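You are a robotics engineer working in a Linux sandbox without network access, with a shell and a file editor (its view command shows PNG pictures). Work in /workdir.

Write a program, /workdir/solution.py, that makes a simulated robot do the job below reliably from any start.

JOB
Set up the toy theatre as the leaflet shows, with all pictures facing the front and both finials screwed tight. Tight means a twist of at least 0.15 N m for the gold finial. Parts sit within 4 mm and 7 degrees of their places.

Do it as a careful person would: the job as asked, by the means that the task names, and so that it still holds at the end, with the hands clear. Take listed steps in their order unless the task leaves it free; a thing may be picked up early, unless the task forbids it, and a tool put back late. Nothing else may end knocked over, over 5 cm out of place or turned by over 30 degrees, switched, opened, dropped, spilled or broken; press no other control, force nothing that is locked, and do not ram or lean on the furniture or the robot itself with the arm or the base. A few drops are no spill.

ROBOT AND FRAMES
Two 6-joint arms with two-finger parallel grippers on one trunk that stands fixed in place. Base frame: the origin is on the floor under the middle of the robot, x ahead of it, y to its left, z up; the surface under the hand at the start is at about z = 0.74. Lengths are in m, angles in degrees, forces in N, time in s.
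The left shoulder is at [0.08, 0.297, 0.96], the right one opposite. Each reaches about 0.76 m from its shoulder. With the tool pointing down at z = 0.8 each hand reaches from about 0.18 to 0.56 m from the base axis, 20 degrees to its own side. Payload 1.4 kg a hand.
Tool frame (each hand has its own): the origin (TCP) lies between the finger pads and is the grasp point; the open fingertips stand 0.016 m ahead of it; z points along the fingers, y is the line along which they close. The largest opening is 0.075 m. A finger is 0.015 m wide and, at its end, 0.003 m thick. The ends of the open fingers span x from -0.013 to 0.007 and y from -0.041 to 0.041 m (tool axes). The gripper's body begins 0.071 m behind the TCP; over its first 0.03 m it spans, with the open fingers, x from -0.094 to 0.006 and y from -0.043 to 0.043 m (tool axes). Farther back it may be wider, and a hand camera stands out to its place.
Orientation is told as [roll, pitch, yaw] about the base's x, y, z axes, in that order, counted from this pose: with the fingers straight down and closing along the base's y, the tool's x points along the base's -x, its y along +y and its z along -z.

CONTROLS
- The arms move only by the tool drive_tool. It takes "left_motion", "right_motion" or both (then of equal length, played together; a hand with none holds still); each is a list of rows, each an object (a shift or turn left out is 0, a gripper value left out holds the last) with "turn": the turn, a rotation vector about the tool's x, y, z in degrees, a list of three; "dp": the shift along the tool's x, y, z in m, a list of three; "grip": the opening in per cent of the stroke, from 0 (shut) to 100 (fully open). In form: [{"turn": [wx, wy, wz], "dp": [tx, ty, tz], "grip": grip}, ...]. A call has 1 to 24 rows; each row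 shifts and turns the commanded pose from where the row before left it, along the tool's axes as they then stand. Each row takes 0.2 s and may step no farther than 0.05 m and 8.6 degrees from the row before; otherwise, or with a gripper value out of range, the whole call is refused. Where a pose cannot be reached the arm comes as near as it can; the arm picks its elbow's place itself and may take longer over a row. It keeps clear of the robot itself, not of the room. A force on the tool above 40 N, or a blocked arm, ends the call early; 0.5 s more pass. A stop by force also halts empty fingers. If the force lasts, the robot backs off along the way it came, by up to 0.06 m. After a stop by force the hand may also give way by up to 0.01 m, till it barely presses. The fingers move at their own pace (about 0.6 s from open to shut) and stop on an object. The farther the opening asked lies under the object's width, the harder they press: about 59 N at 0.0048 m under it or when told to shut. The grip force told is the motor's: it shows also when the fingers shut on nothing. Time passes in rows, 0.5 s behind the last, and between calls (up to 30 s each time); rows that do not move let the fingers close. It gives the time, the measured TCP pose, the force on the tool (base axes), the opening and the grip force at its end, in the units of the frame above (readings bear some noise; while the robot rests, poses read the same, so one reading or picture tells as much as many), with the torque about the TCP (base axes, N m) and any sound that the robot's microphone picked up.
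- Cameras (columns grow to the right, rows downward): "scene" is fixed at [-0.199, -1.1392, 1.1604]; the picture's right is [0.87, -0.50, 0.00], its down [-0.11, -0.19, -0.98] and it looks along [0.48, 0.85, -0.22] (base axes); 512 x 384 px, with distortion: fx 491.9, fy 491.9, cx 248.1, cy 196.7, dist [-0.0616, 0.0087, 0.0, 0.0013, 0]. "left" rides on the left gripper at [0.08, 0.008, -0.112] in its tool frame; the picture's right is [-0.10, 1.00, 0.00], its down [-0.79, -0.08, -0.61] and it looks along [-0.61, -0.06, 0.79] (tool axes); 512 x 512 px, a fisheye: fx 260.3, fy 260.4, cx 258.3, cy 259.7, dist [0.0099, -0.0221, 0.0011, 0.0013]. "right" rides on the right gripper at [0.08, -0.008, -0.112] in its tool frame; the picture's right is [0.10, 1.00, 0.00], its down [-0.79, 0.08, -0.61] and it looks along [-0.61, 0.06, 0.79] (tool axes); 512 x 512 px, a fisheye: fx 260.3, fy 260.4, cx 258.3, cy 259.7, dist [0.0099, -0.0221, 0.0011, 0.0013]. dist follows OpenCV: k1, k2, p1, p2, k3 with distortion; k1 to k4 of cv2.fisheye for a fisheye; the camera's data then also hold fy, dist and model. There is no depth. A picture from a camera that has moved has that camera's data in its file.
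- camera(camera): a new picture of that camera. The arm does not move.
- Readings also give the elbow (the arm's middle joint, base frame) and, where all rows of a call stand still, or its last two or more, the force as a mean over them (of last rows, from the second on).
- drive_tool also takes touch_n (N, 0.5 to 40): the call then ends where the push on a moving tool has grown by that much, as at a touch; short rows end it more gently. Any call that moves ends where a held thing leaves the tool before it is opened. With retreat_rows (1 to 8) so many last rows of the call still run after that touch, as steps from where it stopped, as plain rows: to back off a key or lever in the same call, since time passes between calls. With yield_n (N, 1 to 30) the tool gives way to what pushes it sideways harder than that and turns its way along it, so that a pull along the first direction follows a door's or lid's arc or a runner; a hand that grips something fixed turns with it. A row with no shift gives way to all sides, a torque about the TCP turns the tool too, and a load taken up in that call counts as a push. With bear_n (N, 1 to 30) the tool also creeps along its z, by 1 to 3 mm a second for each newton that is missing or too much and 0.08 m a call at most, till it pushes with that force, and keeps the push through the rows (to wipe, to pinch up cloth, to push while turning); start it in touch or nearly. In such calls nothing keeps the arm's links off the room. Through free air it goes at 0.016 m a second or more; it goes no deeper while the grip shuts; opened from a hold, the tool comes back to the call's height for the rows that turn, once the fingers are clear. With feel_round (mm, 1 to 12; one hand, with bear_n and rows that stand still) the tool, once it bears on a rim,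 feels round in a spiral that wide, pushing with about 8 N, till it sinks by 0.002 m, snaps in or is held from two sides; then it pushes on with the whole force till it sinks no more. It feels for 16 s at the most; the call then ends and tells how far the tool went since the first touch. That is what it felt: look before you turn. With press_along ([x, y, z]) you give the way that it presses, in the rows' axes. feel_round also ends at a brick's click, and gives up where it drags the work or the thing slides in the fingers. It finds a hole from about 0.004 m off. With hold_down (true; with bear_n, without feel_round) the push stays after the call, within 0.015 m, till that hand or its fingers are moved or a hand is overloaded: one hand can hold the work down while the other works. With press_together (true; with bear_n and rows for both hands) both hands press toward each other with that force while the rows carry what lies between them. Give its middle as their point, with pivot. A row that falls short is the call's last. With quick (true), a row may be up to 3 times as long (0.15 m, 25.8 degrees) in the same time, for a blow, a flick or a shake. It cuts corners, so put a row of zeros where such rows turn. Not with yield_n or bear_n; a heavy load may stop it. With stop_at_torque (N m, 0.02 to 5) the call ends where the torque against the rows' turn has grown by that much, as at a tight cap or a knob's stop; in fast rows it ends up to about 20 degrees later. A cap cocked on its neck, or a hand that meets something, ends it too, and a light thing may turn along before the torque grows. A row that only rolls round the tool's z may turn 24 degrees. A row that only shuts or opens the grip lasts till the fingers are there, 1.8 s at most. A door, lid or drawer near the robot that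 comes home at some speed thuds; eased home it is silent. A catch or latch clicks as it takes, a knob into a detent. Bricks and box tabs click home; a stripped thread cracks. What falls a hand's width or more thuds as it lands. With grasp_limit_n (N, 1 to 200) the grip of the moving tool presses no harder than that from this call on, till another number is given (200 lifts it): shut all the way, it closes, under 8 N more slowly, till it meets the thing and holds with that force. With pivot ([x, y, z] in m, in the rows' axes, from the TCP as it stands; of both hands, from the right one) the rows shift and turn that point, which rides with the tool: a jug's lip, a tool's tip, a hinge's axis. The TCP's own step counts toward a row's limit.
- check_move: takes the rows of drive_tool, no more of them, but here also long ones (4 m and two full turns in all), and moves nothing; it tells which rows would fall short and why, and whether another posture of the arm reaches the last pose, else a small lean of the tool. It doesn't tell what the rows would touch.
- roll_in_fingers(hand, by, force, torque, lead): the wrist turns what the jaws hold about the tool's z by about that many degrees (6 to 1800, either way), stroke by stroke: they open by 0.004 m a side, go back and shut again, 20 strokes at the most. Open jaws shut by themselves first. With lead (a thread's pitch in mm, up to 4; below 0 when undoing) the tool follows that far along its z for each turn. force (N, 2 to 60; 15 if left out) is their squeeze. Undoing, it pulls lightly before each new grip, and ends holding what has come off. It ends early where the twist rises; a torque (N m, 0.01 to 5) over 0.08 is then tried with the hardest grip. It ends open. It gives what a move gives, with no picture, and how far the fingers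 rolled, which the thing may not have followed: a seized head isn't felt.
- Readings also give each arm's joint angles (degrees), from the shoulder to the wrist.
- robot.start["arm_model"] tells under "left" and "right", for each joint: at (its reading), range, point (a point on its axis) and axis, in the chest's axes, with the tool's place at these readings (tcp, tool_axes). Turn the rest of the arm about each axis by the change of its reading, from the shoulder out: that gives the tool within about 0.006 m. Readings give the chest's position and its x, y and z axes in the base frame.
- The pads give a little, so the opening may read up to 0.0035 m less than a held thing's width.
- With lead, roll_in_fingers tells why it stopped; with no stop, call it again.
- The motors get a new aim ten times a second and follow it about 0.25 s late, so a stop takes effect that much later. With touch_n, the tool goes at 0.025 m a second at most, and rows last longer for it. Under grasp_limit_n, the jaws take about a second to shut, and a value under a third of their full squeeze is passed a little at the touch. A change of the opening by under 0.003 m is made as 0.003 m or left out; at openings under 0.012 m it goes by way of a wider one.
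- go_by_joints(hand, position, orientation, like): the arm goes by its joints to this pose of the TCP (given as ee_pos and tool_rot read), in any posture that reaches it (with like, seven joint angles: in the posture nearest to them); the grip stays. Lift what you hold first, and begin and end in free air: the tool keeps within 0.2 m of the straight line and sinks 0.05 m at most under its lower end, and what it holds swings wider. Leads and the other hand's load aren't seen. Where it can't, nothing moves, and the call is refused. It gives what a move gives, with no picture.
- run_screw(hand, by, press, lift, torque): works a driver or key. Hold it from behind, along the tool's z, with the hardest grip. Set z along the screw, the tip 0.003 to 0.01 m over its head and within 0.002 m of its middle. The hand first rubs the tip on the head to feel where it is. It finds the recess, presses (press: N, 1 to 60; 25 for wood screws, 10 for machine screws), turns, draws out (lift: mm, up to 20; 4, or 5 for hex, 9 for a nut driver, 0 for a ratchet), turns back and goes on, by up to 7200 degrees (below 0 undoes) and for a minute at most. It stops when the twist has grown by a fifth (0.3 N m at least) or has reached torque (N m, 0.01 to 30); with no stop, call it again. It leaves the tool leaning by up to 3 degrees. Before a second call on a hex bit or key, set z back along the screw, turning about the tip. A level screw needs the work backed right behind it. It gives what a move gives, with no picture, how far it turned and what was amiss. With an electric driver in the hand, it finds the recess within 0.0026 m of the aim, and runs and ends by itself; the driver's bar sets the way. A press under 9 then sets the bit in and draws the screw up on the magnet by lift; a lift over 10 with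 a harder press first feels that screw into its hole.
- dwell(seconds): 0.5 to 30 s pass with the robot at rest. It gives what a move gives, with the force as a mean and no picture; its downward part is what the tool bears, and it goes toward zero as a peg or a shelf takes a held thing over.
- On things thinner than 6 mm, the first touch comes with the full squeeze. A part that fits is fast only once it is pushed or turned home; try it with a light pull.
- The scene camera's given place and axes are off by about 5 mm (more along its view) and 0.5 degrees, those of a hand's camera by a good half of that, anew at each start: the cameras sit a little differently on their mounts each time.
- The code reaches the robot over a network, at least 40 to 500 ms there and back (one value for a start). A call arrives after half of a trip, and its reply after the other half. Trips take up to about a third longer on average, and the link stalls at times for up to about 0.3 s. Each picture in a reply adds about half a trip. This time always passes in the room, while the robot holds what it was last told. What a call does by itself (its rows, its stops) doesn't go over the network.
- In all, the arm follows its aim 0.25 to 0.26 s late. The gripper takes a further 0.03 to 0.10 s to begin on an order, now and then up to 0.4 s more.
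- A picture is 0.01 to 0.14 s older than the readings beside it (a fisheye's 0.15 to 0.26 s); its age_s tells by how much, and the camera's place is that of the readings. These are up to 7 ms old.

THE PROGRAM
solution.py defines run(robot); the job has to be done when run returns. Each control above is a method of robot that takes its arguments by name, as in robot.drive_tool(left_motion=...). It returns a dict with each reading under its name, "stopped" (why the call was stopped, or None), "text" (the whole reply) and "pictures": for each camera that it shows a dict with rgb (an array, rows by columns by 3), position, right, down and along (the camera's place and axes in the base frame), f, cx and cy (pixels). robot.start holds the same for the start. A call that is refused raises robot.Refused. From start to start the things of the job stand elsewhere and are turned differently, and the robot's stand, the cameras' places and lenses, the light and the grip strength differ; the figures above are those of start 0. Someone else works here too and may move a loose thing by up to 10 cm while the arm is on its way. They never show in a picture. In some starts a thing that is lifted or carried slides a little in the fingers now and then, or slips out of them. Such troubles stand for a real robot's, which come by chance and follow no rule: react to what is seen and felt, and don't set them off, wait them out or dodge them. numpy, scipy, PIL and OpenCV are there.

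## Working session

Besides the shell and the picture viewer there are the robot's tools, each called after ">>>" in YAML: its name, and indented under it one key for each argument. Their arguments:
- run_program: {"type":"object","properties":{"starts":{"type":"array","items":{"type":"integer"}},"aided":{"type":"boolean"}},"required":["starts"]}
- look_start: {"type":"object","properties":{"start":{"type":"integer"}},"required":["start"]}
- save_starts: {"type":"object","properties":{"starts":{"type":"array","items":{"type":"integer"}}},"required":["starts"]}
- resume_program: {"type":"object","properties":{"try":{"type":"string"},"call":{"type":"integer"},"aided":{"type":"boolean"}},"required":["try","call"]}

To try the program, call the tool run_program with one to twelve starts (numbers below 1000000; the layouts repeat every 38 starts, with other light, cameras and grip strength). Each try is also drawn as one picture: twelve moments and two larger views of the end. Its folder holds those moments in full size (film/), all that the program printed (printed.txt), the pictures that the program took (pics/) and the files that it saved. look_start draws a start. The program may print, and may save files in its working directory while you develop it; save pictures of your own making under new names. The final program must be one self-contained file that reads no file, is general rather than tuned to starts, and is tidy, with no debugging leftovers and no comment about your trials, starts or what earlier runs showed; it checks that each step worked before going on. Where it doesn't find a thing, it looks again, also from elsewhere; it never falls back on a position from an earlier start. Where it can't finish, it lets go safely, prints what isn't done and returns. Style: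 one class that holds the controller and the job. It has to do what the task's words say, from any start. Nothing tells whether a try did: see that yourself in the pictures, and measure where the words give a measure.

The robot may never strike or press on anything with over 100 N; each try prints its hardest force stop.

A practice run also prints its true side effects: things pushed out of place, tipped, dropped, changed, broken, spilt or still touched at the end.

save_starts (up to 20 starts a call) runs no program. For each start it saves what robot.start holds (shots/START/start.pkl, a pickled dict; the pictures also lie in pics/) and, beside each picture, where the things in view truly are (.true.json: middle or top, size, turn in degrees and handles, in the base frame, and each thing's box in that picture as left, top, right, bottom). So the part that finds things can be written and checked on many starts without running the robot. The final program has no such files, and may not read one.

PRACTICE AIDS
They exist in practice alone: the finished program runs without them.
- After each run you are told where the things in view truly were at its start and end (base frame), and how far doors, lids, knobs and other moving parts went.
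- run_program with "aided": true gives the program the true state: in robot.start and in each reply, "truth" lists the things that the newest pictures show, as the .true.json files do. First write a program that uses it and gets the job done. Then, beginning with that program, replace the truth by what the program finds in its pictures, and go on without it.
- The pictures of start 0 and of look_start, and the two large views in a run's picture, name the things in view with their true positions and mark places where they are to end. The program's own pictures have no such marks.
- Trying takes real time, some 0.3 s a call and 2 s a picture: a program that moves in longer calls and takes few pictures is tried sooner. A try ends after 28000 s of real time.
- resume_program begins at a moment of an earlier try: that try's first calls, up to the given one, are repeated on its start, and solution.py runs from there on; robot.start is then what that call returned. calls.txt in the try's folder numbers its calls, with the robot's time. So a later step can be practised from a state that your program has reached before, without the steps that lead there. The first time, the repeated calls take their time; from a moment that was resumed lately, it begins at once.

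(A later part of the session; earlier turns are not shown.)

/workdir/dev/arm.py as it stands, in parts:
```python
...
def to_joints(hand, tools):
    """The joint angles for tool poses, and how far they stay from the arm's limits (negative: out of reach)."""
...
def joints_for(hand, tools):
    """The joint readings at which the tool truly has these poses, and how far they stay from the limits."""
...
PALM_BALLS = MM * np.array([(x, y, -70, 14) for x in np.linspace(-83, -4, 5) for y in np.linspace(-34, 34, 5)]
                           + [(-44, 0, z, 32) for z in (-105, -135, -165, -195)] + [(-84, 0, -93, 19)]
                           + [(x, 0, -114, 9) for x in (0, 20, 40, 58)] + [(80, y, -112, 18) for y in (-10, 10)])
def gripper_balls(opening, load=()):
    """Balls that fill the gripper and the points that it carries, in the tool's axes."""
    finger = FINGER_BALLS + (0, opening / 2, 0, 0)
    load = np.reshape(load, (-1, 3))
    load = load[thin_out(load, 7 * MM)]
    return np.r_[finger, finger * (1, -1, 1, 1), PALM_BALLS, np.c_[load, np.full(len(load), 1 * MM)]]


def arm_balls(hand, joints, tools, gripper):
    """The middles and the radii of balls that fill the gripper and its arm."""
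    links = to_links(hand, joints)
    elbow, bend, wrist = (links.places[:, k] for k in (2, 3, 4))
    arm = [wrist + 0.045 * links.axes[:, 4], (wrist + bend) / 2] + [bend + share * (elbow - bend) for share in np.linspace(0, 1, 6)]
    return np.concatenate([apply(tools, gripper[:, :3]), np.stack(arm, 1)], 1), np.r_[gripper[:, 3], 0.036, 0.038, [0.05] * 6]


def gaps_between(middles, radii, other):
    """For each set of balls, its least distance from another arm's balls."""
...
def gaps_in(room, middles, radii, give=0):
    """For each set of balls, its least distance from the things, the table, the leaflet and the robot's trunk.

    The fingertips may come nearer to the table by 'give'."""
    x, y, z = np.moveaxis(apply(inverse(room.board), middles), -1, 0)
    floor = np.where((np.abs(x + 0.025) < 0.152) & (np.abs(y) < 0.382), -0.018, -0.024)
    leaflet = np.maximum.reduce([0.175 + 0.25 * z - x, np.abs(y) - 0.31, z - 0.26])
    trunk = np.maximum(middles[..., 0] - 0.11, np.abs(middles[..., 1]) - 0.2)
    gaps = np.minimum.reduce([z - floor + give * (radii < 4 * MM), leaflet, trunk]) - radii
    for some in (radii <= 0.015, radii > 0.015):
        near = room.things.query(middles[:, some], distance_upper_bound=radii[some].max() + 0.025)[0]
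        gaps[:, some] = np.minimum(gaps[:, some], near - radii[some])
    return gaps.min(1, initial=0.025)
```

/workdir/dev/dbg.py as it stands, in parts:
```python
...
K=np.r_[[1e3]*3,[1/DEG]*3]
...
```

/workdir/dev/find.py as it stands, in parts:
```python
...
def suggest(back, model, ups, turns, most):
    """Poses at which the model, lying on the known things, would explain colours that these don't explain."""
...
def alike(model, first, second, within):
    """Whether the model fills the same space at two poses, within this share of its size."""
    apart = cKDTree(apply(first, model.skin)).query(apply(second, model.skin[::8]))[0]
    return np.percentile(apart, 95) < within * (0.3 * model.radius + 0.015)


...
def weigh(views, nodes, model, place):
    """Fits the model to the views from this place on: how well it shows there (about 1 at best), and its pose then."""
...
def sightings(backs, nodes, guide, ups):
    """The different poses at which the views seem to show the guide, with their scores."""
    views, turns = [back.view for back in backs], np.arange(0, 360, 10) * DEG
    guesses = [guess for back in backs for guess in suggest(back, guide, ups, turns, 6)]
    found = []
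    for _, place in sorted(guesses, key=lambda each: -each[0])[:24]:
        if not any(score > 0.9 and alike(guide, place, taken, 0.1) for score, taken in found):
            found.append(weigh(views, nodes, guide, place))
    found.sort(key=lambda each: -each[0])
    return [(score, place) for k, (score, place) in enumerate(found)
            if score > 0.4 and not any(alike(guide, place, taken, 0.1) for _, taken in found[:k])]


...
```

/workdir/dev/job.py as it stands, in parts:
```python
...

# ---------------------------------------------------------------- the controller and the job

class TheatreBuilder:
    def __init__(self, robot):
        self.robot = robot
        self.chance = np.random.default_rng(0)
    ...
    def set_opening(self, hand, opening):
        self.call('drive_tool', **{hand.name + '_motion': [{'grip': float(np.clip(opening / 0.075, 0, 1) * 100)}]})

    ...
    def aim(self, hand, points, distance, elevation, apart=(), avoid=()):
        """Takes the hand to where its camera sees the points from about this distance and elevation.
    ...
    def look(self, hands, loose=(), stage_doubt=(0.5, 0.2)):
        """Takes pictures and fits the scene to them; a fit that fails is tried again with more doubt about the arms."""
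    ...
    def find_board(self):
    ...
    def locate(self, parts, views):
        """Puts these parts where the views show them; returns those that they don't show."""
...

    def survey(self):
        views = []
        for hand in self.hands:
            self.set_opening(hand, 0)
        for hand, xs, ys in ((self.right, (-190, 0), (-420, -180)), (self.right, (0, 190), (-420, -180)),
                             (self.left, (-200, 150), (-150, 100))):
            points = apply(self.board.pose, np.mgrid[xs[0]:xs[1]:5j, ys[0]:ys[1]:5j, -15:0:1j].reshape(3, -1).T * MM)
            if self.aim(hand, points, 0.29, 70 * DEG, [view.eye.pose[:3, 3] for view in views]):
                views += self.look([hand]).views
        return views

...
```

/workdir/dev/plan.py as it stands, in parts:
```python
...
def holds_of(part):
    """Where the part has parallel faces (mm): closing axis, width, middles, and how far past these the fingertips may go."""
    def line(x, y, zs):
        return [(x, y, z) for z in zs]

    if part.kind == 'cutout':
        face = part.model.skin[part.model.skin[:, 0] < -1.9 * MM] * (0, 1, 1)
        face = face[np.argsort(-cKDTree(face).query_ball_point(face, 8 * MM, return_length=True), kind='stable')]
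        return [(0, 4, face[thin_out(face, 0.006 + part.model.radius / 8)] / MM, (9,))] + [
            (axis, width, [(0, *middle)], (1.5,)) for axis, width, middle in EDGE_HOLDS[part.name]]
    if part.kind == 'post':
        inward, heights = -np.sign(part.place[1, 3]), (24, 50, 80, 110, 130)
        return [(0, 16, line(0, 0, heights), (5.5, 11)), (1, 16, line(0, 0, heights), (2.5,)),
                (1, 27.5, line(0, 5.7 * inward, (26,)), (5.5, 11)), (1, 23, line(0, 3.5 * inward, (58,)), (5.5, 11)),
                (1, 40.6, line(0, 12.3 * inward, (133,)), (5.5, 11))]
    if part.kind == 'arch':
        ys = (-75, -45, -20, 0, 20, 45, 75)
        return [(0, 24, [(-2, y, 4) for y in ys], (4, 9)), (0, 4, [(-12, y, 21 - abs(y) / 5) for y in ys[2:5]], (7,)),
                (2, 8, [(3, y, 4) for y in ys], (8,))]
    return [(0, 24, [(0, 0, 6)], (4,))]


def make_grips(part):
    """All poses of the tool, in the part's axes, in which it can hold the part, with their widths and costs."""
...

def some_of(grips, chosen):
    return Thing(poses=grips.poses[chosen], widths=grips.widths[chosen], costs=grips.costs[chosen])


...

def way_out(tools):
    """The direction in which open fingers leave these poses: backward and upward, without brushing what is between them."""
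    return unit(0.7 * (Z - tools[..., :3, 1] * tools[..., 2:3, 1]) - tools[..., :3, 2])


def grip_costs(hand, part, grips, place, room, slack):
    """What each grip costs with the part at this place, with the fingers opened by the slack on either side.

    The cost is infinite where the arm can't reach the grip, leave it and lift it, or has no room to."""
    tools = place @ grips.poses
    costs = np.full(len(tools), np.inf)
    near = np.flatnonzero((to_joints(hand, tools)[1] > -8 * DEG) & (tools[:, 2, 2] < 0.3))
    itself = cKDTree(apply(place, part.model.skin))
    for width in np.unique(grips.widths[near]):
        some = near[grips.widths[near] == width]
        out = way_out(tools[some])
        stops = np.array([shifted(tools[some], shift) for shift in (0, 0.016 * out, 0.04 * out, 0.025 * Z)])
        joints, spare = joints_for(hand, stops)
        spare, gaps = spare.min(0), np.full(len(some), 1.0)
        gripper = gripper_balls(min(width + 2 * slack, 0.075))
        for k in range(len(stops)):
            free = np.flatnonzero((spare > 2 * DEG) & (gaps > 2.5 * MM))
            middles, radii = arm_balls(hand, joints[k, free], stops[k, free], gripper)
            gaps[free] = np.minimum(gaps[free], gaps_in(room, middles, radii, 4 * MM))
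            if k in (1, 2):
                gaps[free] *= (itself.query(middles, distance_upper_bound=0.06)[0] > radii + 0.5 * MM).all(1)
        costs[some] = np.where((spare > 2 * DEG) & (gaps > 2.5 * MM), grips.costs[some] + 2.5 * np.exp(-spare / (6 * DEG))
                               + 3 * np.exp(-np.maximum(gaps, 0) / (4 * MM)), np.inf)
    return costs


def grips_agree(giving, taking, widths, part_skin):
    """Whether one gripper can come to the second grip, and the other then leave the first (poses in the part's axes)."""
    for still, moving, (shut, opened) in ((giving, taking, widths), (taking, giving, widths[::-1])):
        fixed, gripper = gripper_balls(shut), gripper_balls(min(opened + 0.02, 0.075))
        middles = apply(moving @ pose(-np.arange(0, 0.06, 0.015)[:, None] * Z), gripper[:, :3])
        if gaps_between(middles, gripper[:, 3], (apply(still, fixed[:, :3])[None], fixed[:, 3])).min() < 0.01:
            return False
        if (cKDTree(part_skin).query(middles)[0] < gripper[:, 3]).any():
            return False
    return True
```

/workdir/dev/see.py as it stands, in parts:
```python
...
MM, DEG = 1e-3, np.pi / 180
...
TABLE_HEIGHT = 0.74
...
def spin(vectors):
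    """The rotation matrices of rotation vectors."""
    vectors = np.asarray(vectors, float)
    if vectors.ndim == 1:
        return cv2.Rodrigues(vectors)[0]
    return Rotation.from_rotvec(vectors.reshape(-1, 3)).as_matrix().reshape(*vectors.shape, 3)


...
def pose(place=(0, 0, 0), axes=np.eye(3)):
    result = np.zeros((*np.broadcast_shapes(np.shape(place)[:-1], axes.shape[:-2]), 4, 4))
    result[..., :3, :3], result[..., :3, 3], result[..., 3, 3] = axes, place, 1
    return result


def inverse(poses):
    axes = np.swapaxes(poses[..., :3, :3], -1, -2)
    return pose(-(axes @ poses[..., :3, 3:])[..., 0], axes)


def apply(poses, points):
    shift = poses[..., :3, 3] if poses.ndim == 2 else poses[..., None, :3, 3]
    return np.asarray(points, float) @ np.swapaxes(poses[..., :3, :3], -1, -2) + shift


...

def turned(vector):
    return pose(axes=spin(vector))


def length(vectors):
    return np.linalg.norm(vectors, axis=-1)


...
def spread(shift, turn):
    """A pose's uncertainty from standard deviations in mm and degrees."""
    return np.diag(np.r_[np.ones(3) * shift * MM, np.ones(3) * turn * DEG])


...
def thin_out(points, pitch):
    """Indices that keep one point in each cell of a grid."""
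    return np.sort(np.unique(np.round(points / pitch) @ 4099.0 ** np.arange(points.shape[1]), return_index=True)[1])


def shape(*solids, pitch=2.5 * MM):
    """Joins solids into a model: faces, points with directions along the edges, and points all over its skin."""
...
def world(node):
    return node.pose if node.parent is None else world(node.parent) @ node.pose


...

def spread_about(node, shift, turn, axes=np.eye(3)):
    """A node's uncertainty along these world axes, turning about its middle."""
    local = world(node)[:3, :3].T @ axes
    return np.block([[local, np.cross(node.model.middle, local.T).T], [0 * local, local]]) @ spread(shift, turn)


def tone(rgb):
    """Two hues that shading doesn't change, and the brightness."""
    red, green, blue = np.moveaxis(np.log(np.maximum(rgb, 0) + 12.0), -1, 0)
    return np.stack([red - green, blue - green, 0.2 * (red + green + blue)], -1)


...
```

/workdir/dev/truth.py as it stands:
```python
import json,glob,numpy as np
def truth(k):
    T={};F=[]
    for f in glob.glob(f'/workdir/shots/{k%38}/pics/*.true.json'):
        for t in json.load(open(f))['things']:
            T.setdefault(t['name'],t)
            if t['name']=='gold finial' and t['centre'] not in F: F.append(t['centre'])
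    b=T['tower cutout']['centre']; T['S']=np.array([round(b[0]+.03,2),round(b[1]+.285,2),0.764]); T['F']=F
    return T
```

```bash
cd /workdir && python - <<'E'
p='/workdir/dev/see.py'; s=open(p).read()
s=s.replace("@ 4099.0 ** np.arange(points.shape[1])","@ np.pi ** np.arange(points.shape[1])")
a=s.index('def spread_about('); b=s.index('def tone(')
s=s[:a]+'''def spread_about(node, shift, turn, pivot=None):
    """A node's uncertainty along and about the axes of a pose; if none is given, upright ones in its middle."""
    local = inverse(world(node)) @ (pose(apply(world(node), node.model.middle)) if pivot is None else pivot)
    axes = local[:3, :3]
    return np.block([[axes, np.cross(local[:3, 3], axes.T).T], [0 * axes, axes]]) @ spread(shift, turn)


'''+s[b:]
s=s.replace('''def turned(vector):
    return pose(axes=spin(vector))
''','''def turned(vectors):
    return pose(axes=spin(vectors))


def shifted(poses, shifts):
    return pose(poses[..., :3, 3] + shifts, poses[..., :3, :3])
''')
open(p,'w').write(s)

p='/workdir/dev/find.py'; s=open(p).read()
a=s.index('    guesses = [guess for back'); b=s.index('    found.sort(')
s=s[:a]+'''    guesses = [(*guess, back.view) for back in backs for guess in suggest(back, guide, ups, turns, 6)]
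    found = []
    for worth, place, view in sorted(guesses, key=lambda each: -each[0])[:24]:
        sight = world(view.eye)[:3, 3] - apply(place, guide.middle)
        for raised in (place, shifted(place, 0.016 * sight / sight[2]))[:1 + (worth > 0.3)]:
            if not any(score > 1 and alike(guide, raised, taken, 0.15) for score, taken in found):
                found.append(weigh(views, nodes, guide, raised))
'''+s[b:]
s=s.replace("[:1 + (worth > 0.3)]","[:2 if worth > 0.3 else 1]")
open(p,'w').write(s)

p='/workdir/dev/plan.py'; s=open(p).read()
a=s.index('def some_of('); b=s.index('def way_out(')
s=s[:a]+'''def shortlist(hand, grips, costs, most):
    """The cheapest of the hand's grips that differ from each other, as holds."""
    order = np.argsort(costs)[:np.isfinite(costs).sum()]
    tools = grips.poses[order]
    order = order[thin_out(np.c_[tools[:, :3, 3] / 0.04, 1.5 * tools[:, :3, 2], tools[:, :3, 1]], 1)]
    return [Thing(hand=hand, index=k, pose=grips.poses[k], width=grips.widths[k]) for k in order[:most]]


'''+s[b:]
a=s.index('def grips_agree(')
s=s[:a]+'''def holds_agree(first, second, model):
    """Whether each gripper, opened, can come straight to its hold on the model while the other has its own."""
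    for still, moving in ((first, second), (second, first)):
        shut, opened = gripper_balls(still.width), gripper_balls(min(moving.width + 0.02, 0.075))
        middles = apply(moving.pose @ pose(-np.arange(0, 0.05, 0.015)[:, None] * Z), opened[:, :3])
        if gaps_between(middles, opened[:, 3], (apply(still.pose, shut[:, :3])[None], shut[:, 3])).min() < 0.01:
            return False
        if (cKDTree(model.skin).query(middles[1:], distance_upper_bound=0.04)[0] < opened[:, 3]).any():
            return False
    return True
'''
open(p,'w').write(s)

p='/workdir/dev/job.py'; s=open(p).read()
a=s.index('    def survey(')
s=s[:a]+'''    def scan(self, hand, xs, ys, apart=(), elevation=65 * DEG):
        """A view of this stretch of the board (mm), or none."""
        points = apply(self.board.pose, np.mgrid[xs[0]:xs[1]:5j, ys[0]:ys[1]:5j, -15:0:1j].reshape(3, -1).T * MM)
        if self.aim(hand, points, 0.3, elevation, [view.eye.pose[:3, 3] for view in apart]):
            result = self.look([hand])
            if result.good:
                return result.views
        return []

    def survey(self):
        views = []
        for hand in self.hands:
            self.set_opening(hand, 0)
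        for hand, xs, ys in ((self.right, (-190, 60), (-420, -160)), (self.right, (-20, 190), (-420, -160)),
                             (self.left, (-200, 150), (-200, 100))):
            views += self.scan(hand, xs, ys, views)
        return views

    # ------------------------------------------------------------ choosing holds

    def goal_costs(self, hand, part, grips):
        place = world(self.stage) @ part.place
        slants = np.arccos(np.clip(-(place @ grips.poses)[:, 2, 2], -1, 1))
        return grip_costs(hand, part, grips, place, self.room([part]), 4.5 * MM) + (slants / (50 * DEG)) ** 2

    def meeting(self, part, giver, taker):
        """A pose in the air at which the part can pass from one hold to the other; None if there is none."""
        if not holds_agree(giver, taker, part.model):
            return None
        axes = Rotation.random(3000, random_state=self.chance).as_matrix()
        spot = np.array([min(0.36, self.board.pose[0, 3] - 0.12), self.board.pose[1, 3] / 2, TABLE_HEIGHT + 0.13])
        strays = self.chance.normal((0, 0, 0.03), (0.04, 0.06, 0.04), (3000, 3))
        places = pose(spot + strays - axes @ (giver.pose[:3, 3] + taker.pose[:3, 3]) / 2, axes)
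        costs = length(strays) / 0.1
        for hold in (giver, taker):
            spare = to_joints(hold.hand, places @ hold.pose)[1]
            costs += np.where(spare > 10 * DEG, 3 * np.exp(-np.abs(spare) / (15 * DEG)), np.inf)
        room = self.room([part])
        for k in np.argsort(costs)[:min(25, np.isfinite(costs).sum())]:
            arms, gaps = [], []
            for hold in (giver, taker):
                tools = places[k] @ hold.pose @ pose(np.array([0 * Z, -0.05 * Z]))
                joints, spare = joints_for(hold.hand, tools)
                load = apply(inverse(hold.pose), part.model.skin)
                gaps += [gaps_in(room, *arm_balls(hold.hand, joints, tools, gripper_balls(hold.width + 0.02, load))) - 0.02,
                         spare - 5 * DEG]
                arms.append(arm_balls(hold.hand, joints, tools, PALM_BALLS))
            if np.min(gaps) > 0 and min(gaps_between(*arms[0], arms[1]).min(), gaps_between(*arms[1], arms[0]).min()) > 0.015:
                return places[k]

    def plan(self, part):
        """The cheapest chain of holds that takes the part to the stage, and the poses at which it changes hands."""
        grips = part.grips = part.grips or make_grips(part)
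        ends = {hand.name: self.goal_costs(hand, part, grips) for hand in self.hands}
        firsts = []
        for hand in self.hands:
            if hand.held is part:
                now = Thing(poses=inverse(part.pose)[None], widths=np.array([hand.width]), costs=np.zeros(1))
                firsts.append((shortlist(hand, now, now.costs, 1)[0], 0, self.goal_costs(hand, part, now)[0]))
            elif part.parent is self.board:
                costs = grip_costs(hand, part, grips, world(part), self.room([part]), 8 * MM)
                firsts += [(hold, costs[hold.index], ends[hand.name][hold.index] - grips.costs[hold.index])
                           for hold in shortlist(hand, grips, costs, 10) + shortlist(hand, grips, costs + ends[hand.name], 2)]
        lasts = {hand.name: shortlist(hand, grips, ends[hand.name], 12) for hand in self.hands}
        middles = {hand.name: shortlist(hand, grips, grips.costs + self.chance.random(len(grips.costs)), 40) for hand in self.hands}
        chains = []
        for first, cost, rest in firsts:
            own, other = first.hand.name, self.other(first.hand).name
            chains.append((cost + rest, [first]))
            chains += [(cost + HANDOVER_COST + ends[other][last.index], [first, last]) for last in lasts[other]]
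            chains += [(cost + 2 * HANDOVER_COST + grips.costs[middle.index] + ends[own][last.index], [first, middle, last])
                       for middle in middles[other] for last in lasts[own][:4]]
        meetings = {}
        for cost, holds in sorted(chains, key=lambda chain: chain[0]):
            if cost == np.inf:
                break
            for giver, taker in zip(holds, holds[1:]):
                if (id(giver), id(taker)) not in meetings:
                    meetings[id(giver), id(taker)] = self.meeting(part, giver, taker)
                taker.meeting = meetings[id(giver), id(taker)]
                if taker.meeting is None:
                    break
            else:
                return cost, holds
        return np.inf, []

    def build(self):
        if not self.find_board():
            return
        for part in self.parts:
            if part.homes:
                part.parent, part.pose = self.board, part.homes[0]
        self.views = self.survey()
        self.locate(self.parts[7:], self.views)


def run(robot):
    TheatreBuilder(robot).build()
'''
s=s.replace("# ---------------------------------------------------------------- the controller and the job\n","# ---------------------------------------------------------------- the controller and the job\n\nHANDOVER_COST = 2.0\n\n")
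open(p,'w').write(s)
E
export OMP_NUM_THREADS=1; python tmp/s4.py runs/012_start15/state_008.pkl
cat > tmp/p1.py <<'E'
import sys,pickle,time,glob,os; sys.path.insert(0,'/workdir/dev')
from job import *
from dbg import *
from truth import truth
class R: pass
def setup(k,pull=0):
    r=R(); r.start=pickle.load(open(f'/workdir/shots/{k}/start.pkl','rb')); d=TheatreBuilder(r); S=truth(k)['S']
    d.board.pose=pose(S+(0,-0.374,0))@turned(pull/748*Z)@pose((0,0.374,0))
    L=pickle.load(open(f'/workdir/tmp/lay{k}.pkl','rb'))
    for p in d.parts:
        if p.name in L: p.parent,p.pose=d.board,L[p.name]
        elif p.homes: p.parent,p.pose=d.board,p.homes[0]
    return d,S
def show(d,p,holds):
    G=world(d.stage)@p.place
    return ' > '.join(f'{h.hand.name[0]}{h.width*1e3:.0f}' for h in holds)+(f' s{np.degrees(np.arccos(-(G@holds[-1].pose)[2,2].clip(-1,1))):.0f}' if holds else '')
if __name__=='__main__':
  for k in map(int,sys.argv[2:]):
    d,S=setup(k,float(sys.argv[1])); s=f'{k:2d} {S[:2]}'; t=time.time()
    for p in d.parts[:10]:
        c,holds=d.plan(p); s+=f' | {p.name[:5]} {c:.1f} '+show(d,p,holds)
        p.parent,p.pose=d.stage,p.place
    print(s,f'{time.time()-t:.0f}s',flush=True)
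E
echo 4 5 7 12 15 17 19 25 29 33 36 37 | xargs -n6 -P2 python tmp/p1.py 0
```

```text
15 22s | left post d=1 1.13/0.88 | right post d=1 1.05/0.96 | arch d=1 1.17/0.83 | left finial d=2 1.22/0.89 | right finial d=2 1.22/0.89 
19 [ 0.52 -0.08] | flowe 2.0 r4 s15 | creat 1.0 r4 s45 | pine  1.6 r4 s45 | oak t 1.0 l4 s45 | tower 1.1 r4 s15 | mount 3.9 l4 s60 | night 7.5 r4 > l4 s75 | left  3.4 r16 > l41 s30 | right inf  | arch 0.6 r24 s15 9s
 4 [ 0.52 -0.08] | flowe 2.0 r4 s15 | creat 1.0 r4 s45 | pine  1.6 r4 s45 | oak t 1.0 l4 s45 | tower 1.1 r4 s15 | mount 3.9 l4 s60 | night 7.5 r4 > l4 s75 | left  inf  | right inf  | arch 2.8 r4 s30 12s
25 [ 0.47 -0.03] | flowe 1.7 l4 s15 | creat 0.3 l4 s15 | pine  1.2 r4 s45 | oak t 0.3 l4 s15 | tower 0.3 r4 s15 | mount 1.9 l4 s30 | night 3.5 l4 s15 | left  3.1 r16 > l41 s15 | right 4.3 r16 > l41 s30 | arch 0.4 r24 s15 12s
 5 [ 0.52 -0.08] | flowe 2.0 r4 s15 | creat 1.0 r4 s45 | pine  1.5 r4 s45 | oak t 1.0 l4 s45 | tower 1.1 r4 s15 | mount 3.8 l4 s60 | night 7.4 r4 > l4 s75 | left  inf  | right inf  | arch 0.8 r4 s15 16s
29 [ 0.42 -0.08] | flowe 1.7 l4 s15 | creat 0.4 l4 s30 | pine  0.4 r4 s30 | oak t 0.2 l4 s15 | tower 0.2 r4 s0 | mount 1.4 l4 s30 | night 1.0 l4 s45 | left  6.4 r16 > l16 > r16 s15 | right inf  | arch 1.0 r24 s0 18s
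 7 [0.37 0.02] | flowe 2.0 l4 s0 | creat 0.1 l4 s0 | pine  0.3 l4 s15 | oak t 0.1 l4 s0 | tower 0.1 r4 s15 | mount 1.3 l4 s15 | night 0.3 l4 s15 | left  1.3 r16 s15 | right inf  | arch 2.6 r24 s0 20s
12 [0.52 0.02] | flowe 1.8 l4 s15 | creat 0.5 l4 s30 | pine  1.8 l4 s45 | oak t 0.5 l4 s15 | tower 1.5 r4 s45 | mount 4.3 l4 s45 | night inf  | left  1.3 r41 s45 | right 3.7 r28 > l41 s30 | arch 0.6 r24 s30 10s
33 [0.42 0.02] | flowe 1.6 l4 s0 | creat 0.1 l4 s0 | pine  0.4 l4 s15 | oak t 0.2 l4 s0 | tower 0.2 r4 s15 | mount 1.3 l4 s15 | night 0.7 l4 s30 | left  inf  | right inf  | arch 0.6 r24 s15 31s
15 [ 0.47 -0.03] | flowe 1.7 l4 s15 | creat 0.3 l4 s15 | pine  1.2 r4 s45 | oak t 0.3 l4 s15 | tower 0.3 r4 s15 | mount 1.9 l4 s30 | night 3.5 l4 s15 | left  3.4 r16 > l41 s15 | right 3.5 r28 > l16 s30 | arch 0.4 r24 s15 11s
36 [0.57 0.02] | flowe 2.1 l4 s15 | creat 1.0 l4 s15 | pine  6.7 l4 > r4 > l4 s60 | oak t 2.1 l4 s30 | tower 7.4 r4 > l4 > r4 s75 | mount inf  | night inf  | left  1.9 r41 s60 | right 4.0 r16 > l41 s45 | arch inf  8s
17 [ 0.47 -0.08] | flowe 1.8 l4 s15 | creat 0.5 l4 s30 | pine  0.8 r4 s30 | oak t 0.5 l4 s30 | tower 0.3 r4 s15 | mount 2.2 l4 s45 | night 2.4 l4 s60 | left  3.5 r16 > l41 s15 | right 4.2 r23 > l16 s45 | arch 0.4 r24 s15 11s
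37 [ 0.47 -0.03] | flowe 1.7 l4 s15 | creat 0.3 l4 s15 | pine  1.2 r4 s45 | oak t 0.3 l4 s15 | tower 0.3 r4 s15 | mount 1.9 l4 s30 | night 3.5 l4 s15 | left  3.8 r16 > l16 s15 | right 4.3 r16 > l41 s30 | arch 0.4 r24 s15 10s
```

```bash
cd /workdir
cat > tmp/p2.py <<'E'
from p1 import *
for k,i in ((19,8),(4,7),(4,8),(5,7),(5,8),(29,8),(7,8),(33,7),(33,8)):
    d,S=setup(k); p=d.parts[i]
    for q in d.parts[:7]: q.parent,q.pose=d.stage,q.place
    g=make_grips(p); P=world(p); room=d.room([p]); h=d.right
    T=P@g.poses; sp=to_joints(h,T)[1]/DEG; ok=(sp>2)&(T[:,2,2]<0.3)
    gp=np.full(len(T),-1.)
    for w in np.unique(g.widths):
        s=np.flatnonzero(g.widths==w); gp[s]=gaps_in(room,*arm_balls(h,to_joints(h,T[s])[0],T[s],gripper_balls(w+0.016)),4*MM)*1e3
    c=grip_costs(h,p,g,P,room,8*MM)
    print(k,p.name,apply(P,p.model.middle)*1e3,'up',P[2,:3],'axis',P[:2,2],'reach',ok.sum(),'clear',(gp>2.5).sum(),'both',(ok&(gp>2.5)).sum(),'best spare of clear',sp[gp>2.5].max(initial=-99).round(),'finite',np.isfinite(c).sum())
E
cd tmp && python p2.py
```

```text
19 right post [ 572.43 -359.05  756.65] up [-0.73 -0.67  0.11] axis [0.15 0.98] reach 59 clear 0 both 0 best spare of clear -99.0 finite 0
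4 left post [ 647.98 -421.68  756.4 ] up [ 0.9  -0.43  0.01] axis [0.1  0.99] reach 116 clear 3 both 0 best spare of clear -99.0 finite 0
4 right post [ 614.85 -340.39  753.62] up [-1.    0.01 -0.  ] axis [0.92 0.4 ] reach 69 clear 3 both 2 best spare of clear 39.0 finite 2
5 left post [ 653.49 -393.28  752.86] up [ 1.   -0.04  0.06] axis [-0.35  0.94] reach 121 clear 30 both 0 best spare of clear -2.0 finite 0
5 right post [ 486.81 -499.71  761.97] up [-0.04  1.    0.01] axis [-0.98 -0.2 ] reach 53 clear 51 both 18 best spare of clear 67.0 finite 17
29 right post [ 483.87 -387.42  755.24] up [-0.46 -0.88  0.08] axis [0.91 0.4 ] reach 66 clear 28 both 16 best spare of clear 45.0 finite 14
7 right post [ 419.64 -230.29  778.94] up [-0.01  0.98  0.17] axis [0.29 0.94] reach 117 clear 8 both 8 best spare of clear 38.0 finite 7
33 left post [ 566.68 -286.61  755.34] up [ 0.99 -0.08  0.13] axis [-0.9   0.43] reach 88 clear 0 both 0 best spare of clear -99.0 finite 0
33 right post [ 531.   -234.71  765.24] up [-0.97  0.08 -0.24] axis [0.29 0.93] reach 70 clear 28 both 22 best spare of clear 40.0 finite 22
```

```bash
cd /workdir && cat > tmp/p3.py <<'E'
from p1 import *
import job
for k,i in ((4,8),(5,8),(29,8),(7,8),(33,8)):
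    d,S=setup(k); p=d.parts[i]
    for q in d.parts[:8]: q.parent,q.pose=d.stage,q.place
    st=[0,0,0]; m0=d.meeting
    def m(part,a,b):
        st[0]+=1; st[1]+=holds_agree(a,b,part.model); r=m0(part,a,b); st[2]+=r is not None; return r
    d.meeting=m; c,h=d.plan(p); g=p.grips
    print(k,c,st,[np.isfinite(d.goal_costs(h,p,g)).sum() for h in d.hands],[np.isfinite(grip_costs(h,p,g,world(p),d.room([p]),8*MM)).sum() for h in d.hands])
E
cd tmp && python p3.py
```

```text
4 inf [94, 26, 3] [np.int64(1), np.int64(77)] [np.int64(0), np.int64(2)]
5 5.147652119418348 [134, 30, 4] [np.int64(1), np.int64(77)] [np.int64(0), np.int64(17)]
29 inf [250, 83, 1] [np.int64(6), np.int64(70)] [np.int64(0), np.int64(14)]
7 inf [484, 137, 1] [np.int64(3), np.int64(35)] [np.int64(2), np.int64(55)]
33 2.7427497098306715 [2, 2, 1] [np.int64(8), np.int64(56)] [np.int64(0), np.int64(27)]
```

```bash
cd /workdir && cat > tmp/p4.py <<'E'
from p1 import *
d,S=setup(29); p=d.parts[8]
for q in d.parts[:8]: q.parent,q.pose=d.stage,q.place
g=make_grips(p); rng=np.random.default_rng(0); room=d.room([p])
n=0
while n<14:
    a,b=[Thing(hand=h,pose=g.poses[k],width=g.widths[k]) for h,k in zip(d.hands,rng.integers(len(g.costs),size=2))]
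    if not holds_agree(a,b,p.model): continue
    n+=1; N=40000; axes=Rotation.random(N,random_state=rng).as_matrix(); c=rng.uniform((0.2,-0.15,0.85),(0.5,0.15,1.1),(N,3))
    P=pose(c-axes@(a.pose[:3,3]+b.pose[:3,3])/2,axes); t=time.time()
    ja,sa=to_joints(a.hand,P@a.pose); jb,sb=to_joints(b.hand,P@b.pose); t=time.time()-t
    ok=np.flatnonzero(np.minimum(sa,sb)>10*DEG); m=len(ok); ok=ok[:200]
    if m==0: print('none angle',np.degrees(np.arccos(a.pose[:3,2]@b.pose[:3,2])).round()); continue
    A=arm_balls(a.hand,ja[ok],P[ok]@a.pose,gripper_balls(0.03,apply(inverse(a.pose),p.model.skin))); B=arm_balls(b.hand,jb[ok],P[ok]@b.pose,gripper_balls(0.03))
    fr=np.minimum(gaps_in(room,*A),gaps_in(room,*B))>0.02
    A=arm_balls(a.hand,ja[ok],P[ok]@a.pose,PALM_BALLS); B=arm_balls(b.hand,jb[ok],P[ok]@b.pose,PALM_BALLS)
    ar=np.array([gaps_between(A[0][k:k+1],A[1],(B[0][k:k+1],B[1]))[0] for k in range(len(ok))])>0.015
    print('angle',np.degrees(np.arccos(a.pose[:3,2]@b.pose[:3,2])).round(),'ik',m,'room',fr.mean().round(2),'arms',ar.mean().round(2),'mean',c[ok[fr&ar]].mean(0) if (fr&ar).any() else None,f'{t:.2f}s')
E
cd tmp && python p4.py
```

```text
angle 135.0 ik 156 room 0.08 arms 1.0 mean [0.42 0.   1.01] 0.05s
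angle 76.0 ik 455 room 0.03 arms 1.0 mean [ 0.44 -0.03  0.99] 0.04s
angle 135.0 ik 41 room 0.17 arms 1.0 mean [0.48 0.06 1.04] 0.04s
angle 86.0 ik 436 room 0.0 arms 1.0 mean None 0.04s
angle 180.0 ik 37 room 0.16 arms 1.0 mean [0.41 0.02 1.06] 0.04s
angle 94.0 ik 65 room 0.0 arms 1.0 mean None 0.04s
angle 60.0 ik 710 room 0.01 arms 1.0 mean [0.48 0.03 0.95] 0.04s
angle 75.0 ik 309 room 0.0 arms 1.0 mean None 0.04s
angle 120.0 ik 63 room 0.0 arms 1.0 mean None 0.04s
angle 165.0 ik 128 room 0.16 arms 1.0 mean [0.44 0.01 1.02] 0.04s
angle 101.0 ik 480 room 0.02 arms 1.0 mean [ 0.41 -0.04  0.97] 0.04s
angle 133.0 ik 43 room 0.05 arms 1.0 mean [0.48 0.11 1.08] 0.04s
angle 165.0 ik 88 room 0.11 arms 1.0 mean [0.46 0.   1.03] 0.04s
angle 90.0 ik 211 room 0.0 arms 1.0 mean None 0.04s
```

```bash
cd /workdir && cat >> tmp/p4.py <<'E'
A=arm_balls(a.hand,ja[ok],P[ok]@a.pose,gripper_balls(0.03)); M,r=A
x,y,z=np.moveaxis(apply(inverse(room.board),M),-1,0)
print('floor',((z+0.018-r).min(1)<0.02).mean(),'leaf',((np.maximum.reduce([0.175+0.25*z-x,np.abs(y)-0.31,z-0.26])-r).min(1)<0.02).mean(),'trunk',((np.maximum(M[...,0]-0.11,np.abs(M[...,1])-0.2)-r).min(1)<0.02).mean(),'things',((room.things.query(M)[0]-r).min(1)<0.02).mean())
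print(c[ok].mean(0),c[ok].std(0))
E
cd tmp && python p4.py | tail -2
```

```text
floor 0.0 leaf 0.0 trunk 0.97 things 0.09
[ 0.29 -0.03  0.94] [0.06 0.08 0.06]
```

```bash
cd /workdir && python - <<'E'
p='/workdir/dev/arm.py'; s=open(p).read()
s=s.replace("trunk = np.maximum(middles[..., 0] - 0.11, np.abs(middles[..., 1]) - 0.2)","trunk = np.maximum(middles[..., 0] - 0.12, middles[..., 2] - 0.93)")
open(p,'w').write(s)
p='/workdir/dev/job.py'; s=open(p).read()
s=s.replace("Rotation.random(3000,","Rotation.random(12000,").replace("(3000, 3))","(len(axes), 3))")
s=s.replace('''                costs = grip_costs(hand, part, grips, world(part), self.room([part]), 8 * MM)
''','''                costs, skews = self.source_costs(hand, part, grips)
''')
s=s.replace('''                firsts += [(hold, costs[hold.index], ends[hand.name][hold.index] - grips.costs[hold.index])
                           for hold in shortlist(hand, grips, costs, 10) + shortlist(hand, grips, costs + ends[hand.name], 2)]
''','''                for hold in shortlist(hand, grips, costs, 10) + shortlist(hand, grips, costs + ends[hand.name], 2):
                    hold.skew = skews[hold.index]
                    firsts.append((hold, costs[hold.index], ends[hand.name][hold.index] - grips.costs[hold.index]))
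''')
s=s.replace('''    def meeting(self''','''    def source_costs(self, hand, part, grips):
        """What each grip costs where the part lies, and its skew: a loose post rolls into line as the fingers shut."""
        loose = part.kind == 'post' and world(part)[2, 2] < 0.8
        angles = np.array([0, -12, 12, -24, 24] if loose else [0]) * DEG
        skews, room = turned(angles[:, None] * Z), self.room([part])
        costs = np.array([grip_costs(hand, part, grips, world(part), room, 7 * MM, skew) + (angle / (18 * DEG)) ** 2
                          for skew, angle in zip(skews, angles)])
        return costs.min(0), skews[costs.argmin(0)]

    def meeting(self''')
open(p,'w').write(s)
p='/workdir/dev/plan.py'; s=open(p).read()
s=s.replace("def grip_costs(hand, part, grips, place, room, slack):","def grip_costs(hand, part, grips, place, room, slack, skew=np.eye(4)):")
s=s.replace("    tools = place @ grips.poses\n    costs = np.full","    tools = place @ skew @ grips.poses\n    costs = np.full")
s=s.replace('''            if k in (1, 2):
''','''            if k < 3:
''')
s=s.replace("[(0, 16, line(0, 0, heights), (5.5, 11)), (1, 16, line(0, 0, heights), (2.5,)),","[(0, 16, line(0, 0, heights), (2.5, 5.5, 11)), (1, 16, line(0, 0, heights), (2.5,)),")
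s=s.replace("(26,)), (5.5, 11))","(26,)), (2.5, 5.5, 11))").replace("(58,)), (5.5, 11))","(58,)), (2.5, 5.5, 11))").replace("(133,)), (5.5, 11))","(133,)), (2.5, 5.5, 11))")
open(p,'w').write(s)
E
export OMP_NUM_THREADS=1; echo 4 5 7 12 15 17 19 25 29 33 36 37 | xargs -n6 -P2 python tmp/p1.py 0; echo; echo 4 5 12 19 36 | xargs -n3 -P2 python tmp/p1.py 45
```

```text
19 [ 0.52 -0.08] | flowe 2.0 r4 s15 | creat 1.0 r4 s45 | pine  1.6 r4 s45 | oak t 1.0 l4 s45 | tower 1.1 r4 s15 | mount 3.9 l4 s60 | night 7.5 r4 > l4 s75 | left  3.1 r23 > l16 s15 | right 5.7 r23 s75 | arch 0.6 r24 s15 10s
 4 [ 0.52 -0.08] | flowe 2.0 r4 s15 | creat 1.0 r4 s45 | pine  1.6 r4 s45 | oak t 1.0 l4 s45 | tower 1.1 r4 s15 | mount 3.9 l4 s60 | night 7.5 r4 > l4 s75 | left  inf  | right 5.9 r28 > l41 s60 | arch 0.8 r4 s15 12s
 5 [ 0.52 -0.08] | flowe 2.0 r4 s15 | creat 1.0 r4 s45 | pine  1.5 r4 s45 | oak t 1.0 l4 s45 | tower 1.1 r4 s15 | mount 3.8 l4 s60 | night 7.4 r4 > l4 s75 | left  7.7 r41 > l16 > r16 s30 | right 4.5 r16 > l41 s60 | arch 0.8 r4 s15 11s
25 [ 0.47 -0.03] | flowe 1.7 l4 s15 | creat 0.3 l4 s15 | pine  1.2 r4 s45 | oak t 0.3 l4 s15 | tower 0.3 r4 s15 | mount 1.9 l4 s30 | night 3.5 l4 s15 | left  2.9 r16 > l16 s15 | right 3.3 r16 > l16 s30 | arch 0.4 r24 s15 13s
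29 [ 0.42 -0.08] | flowe 1.7 r4 s15 | creat 0.3 l4 s15 | pine  0.4 r4 s30 | oak t 0.2 l4 s15 | tower 0.2 r4 s0 | mount 1.4 l4 s30 | night 1.0 l4 s45 | left  inf  | right 3.4 r16 > l16 s30 | arch 0.3 r24 s15 13s
 7 [0.37 0.02] | flowe 1.4 l4 s0 | creat 0.1 l4 s0 | pine  0.3 l4 s15 | oak t 0.1 l4 s0 | tower 0.1 r4 s15 | mount 1.3 l4 s15 | night 0.3 l4 s15 | left  0.3 r16 s15 | right 2.4 r16 > l16 s15 | arch 0.3 r24 s15 14s
12 [0.52 0.02] | flowe 1.8 l4 s15 | creat 0.5 l4 s30 | pine  1.8 l4 s45 | oak t 0.5 l4 s15 | tower 1.5 r4 s45 | mount 4.3 l4 s45 | night inf  | left  1.3 r41 s45 | right 3.4 r28 > l16 s30 | arch 0.6 r24 s30 11s
33 [0.42 0.02] | flowe 1.4 l4 s0 | creat 0.1 l4 s0 | pine  0.4 l4 s15 | oak t 0.2 l4 s0 | tower 0.2 r4 s15 | mount 1.3 l4 s15 | night 0.7 l4 s30 | left  inf  | right 2.7 r28 > l16 s15 | arch 0.3 r24 s15 13s
36 [0.57 0.02] | flowe 2.1 l4 s15 | creat 1.0 l4 s15 | pine  6.6 l4 > r4 > l4 s60 | oak t 2.1 l4 s30 | tower 7.4 r4 > l4 > r4 s75 | mount inf  | night inf  | left  1.9 r41 s60 | right 4.0 r16 > l41 s45 | arch inf  9s
15 [ 0.47 -0.03] | flowe 1.7 l4 s15 | creat 0.3 l4 s15 | pine  1.2 r4 s45 | oak t 0.3 l4 s15 | tower 0.3 r4 s15 | mount 1.9 l4 s30 | night 3.5 l4 s15 | left  3.0 r16 > l16 s15 | right 3.2 r28 > l16 s30 | arch 0.4 r24 s15 13s
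37 [ 0.47 -0.03] | flowe 1.8 l4 s15 | creat 0.3 l4 s15 | pine  1.2 r4 s45 | oak t 0.3 l4 s15 | tower 0.3 r4 s15 | mount 1.9 l4 s30 | night 3.5 l4 s15 | left  3.1 r16 > l16 s15 | right 3.6 r16 > l16 s30 | arch 0.4 r24 s15 13s
17 [ 0.47 -0.08] | flowe 1.8 l4 s15 | creat 0.5 l4 s30 | pine  0.8 r4 s30 | oak t 0.5 l4 s30 | tower 0.3 r4 s15 | mount 2.2 l4 s45 | night 2.4 l4 s60 | left  3.1 r16 > l16 s15 | right 3.9 r23 > l16 s45 | arch 0.4 r24 s15 13s

 4 [ 0.52 -0.08] | flowe 1.8 r4 s15 | creat 0.7 l4 s30 | pine  1.1 r4 s45 | oak t 0.5 l4 s30 | tower 0.7 r4 s15 | mount 2.6 l4 s45 | night 3.2 l4 s60 | left  inf  | right 4.9 r23 > l16 s45 | arch 1.1 r4 s15 11s
19 [ 0.52 -0.08] | flowe 1.8 r4 s15 | creat 0.7 l4 s30 | pine  1.1 r4 s45 | oak t 0.5 l4 s30 | tower 0.7 r4 s15 | mount 2.6 l4 s45 | night 3.2 l4 s60 | left  3.1 r23 > l16 s15 | right 5.5 r23 > l16 s45 | arch 0.5 r24 s15 12s
36 [0.57 0.02] | flowe 1.8 l4 s15 | creat 0.7 l4 s30 | pine  2.7 l4 s45 | oak t 0.7 l4 s30 | tower 7.4 r4 > l4 > r4 s75 | mount 7.3 l4 > r4 > l4 s60 | night inf  | left  1.3 r41 s45 | right 3.9 r16 > l16 s45 | arch inf  11s
 5 [ 0.52 -0.08] | flowe 1.8 r4 s15 | creat 0.7 l4 s30 | pine  1.1 r4 s45 | oak t 0.5 l4 s30 | tower 0.7 r4 s15 | mount 2.5 l4 s45 | night 3.1 l4 s60 | left  7.0 r41 > l16 > r16 s15 | right 4.7 r16 > l16 > r16 s0 | arch 0.6 r4 s15 13s
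12 [0.52 0.02] | flowe 1.7 l4 s15 | creat 0.2 l4 s15 | pine  1.5 l4 s30 | oak t 0.3 l4 s15 | tower 1.4 r4 s15 | mount 1.9 l4 s30 | night inf  | left  1.3 r41 s45 | right 3.2 r28 > l16 s30 | arch 0.6 r24 s30 13s
```

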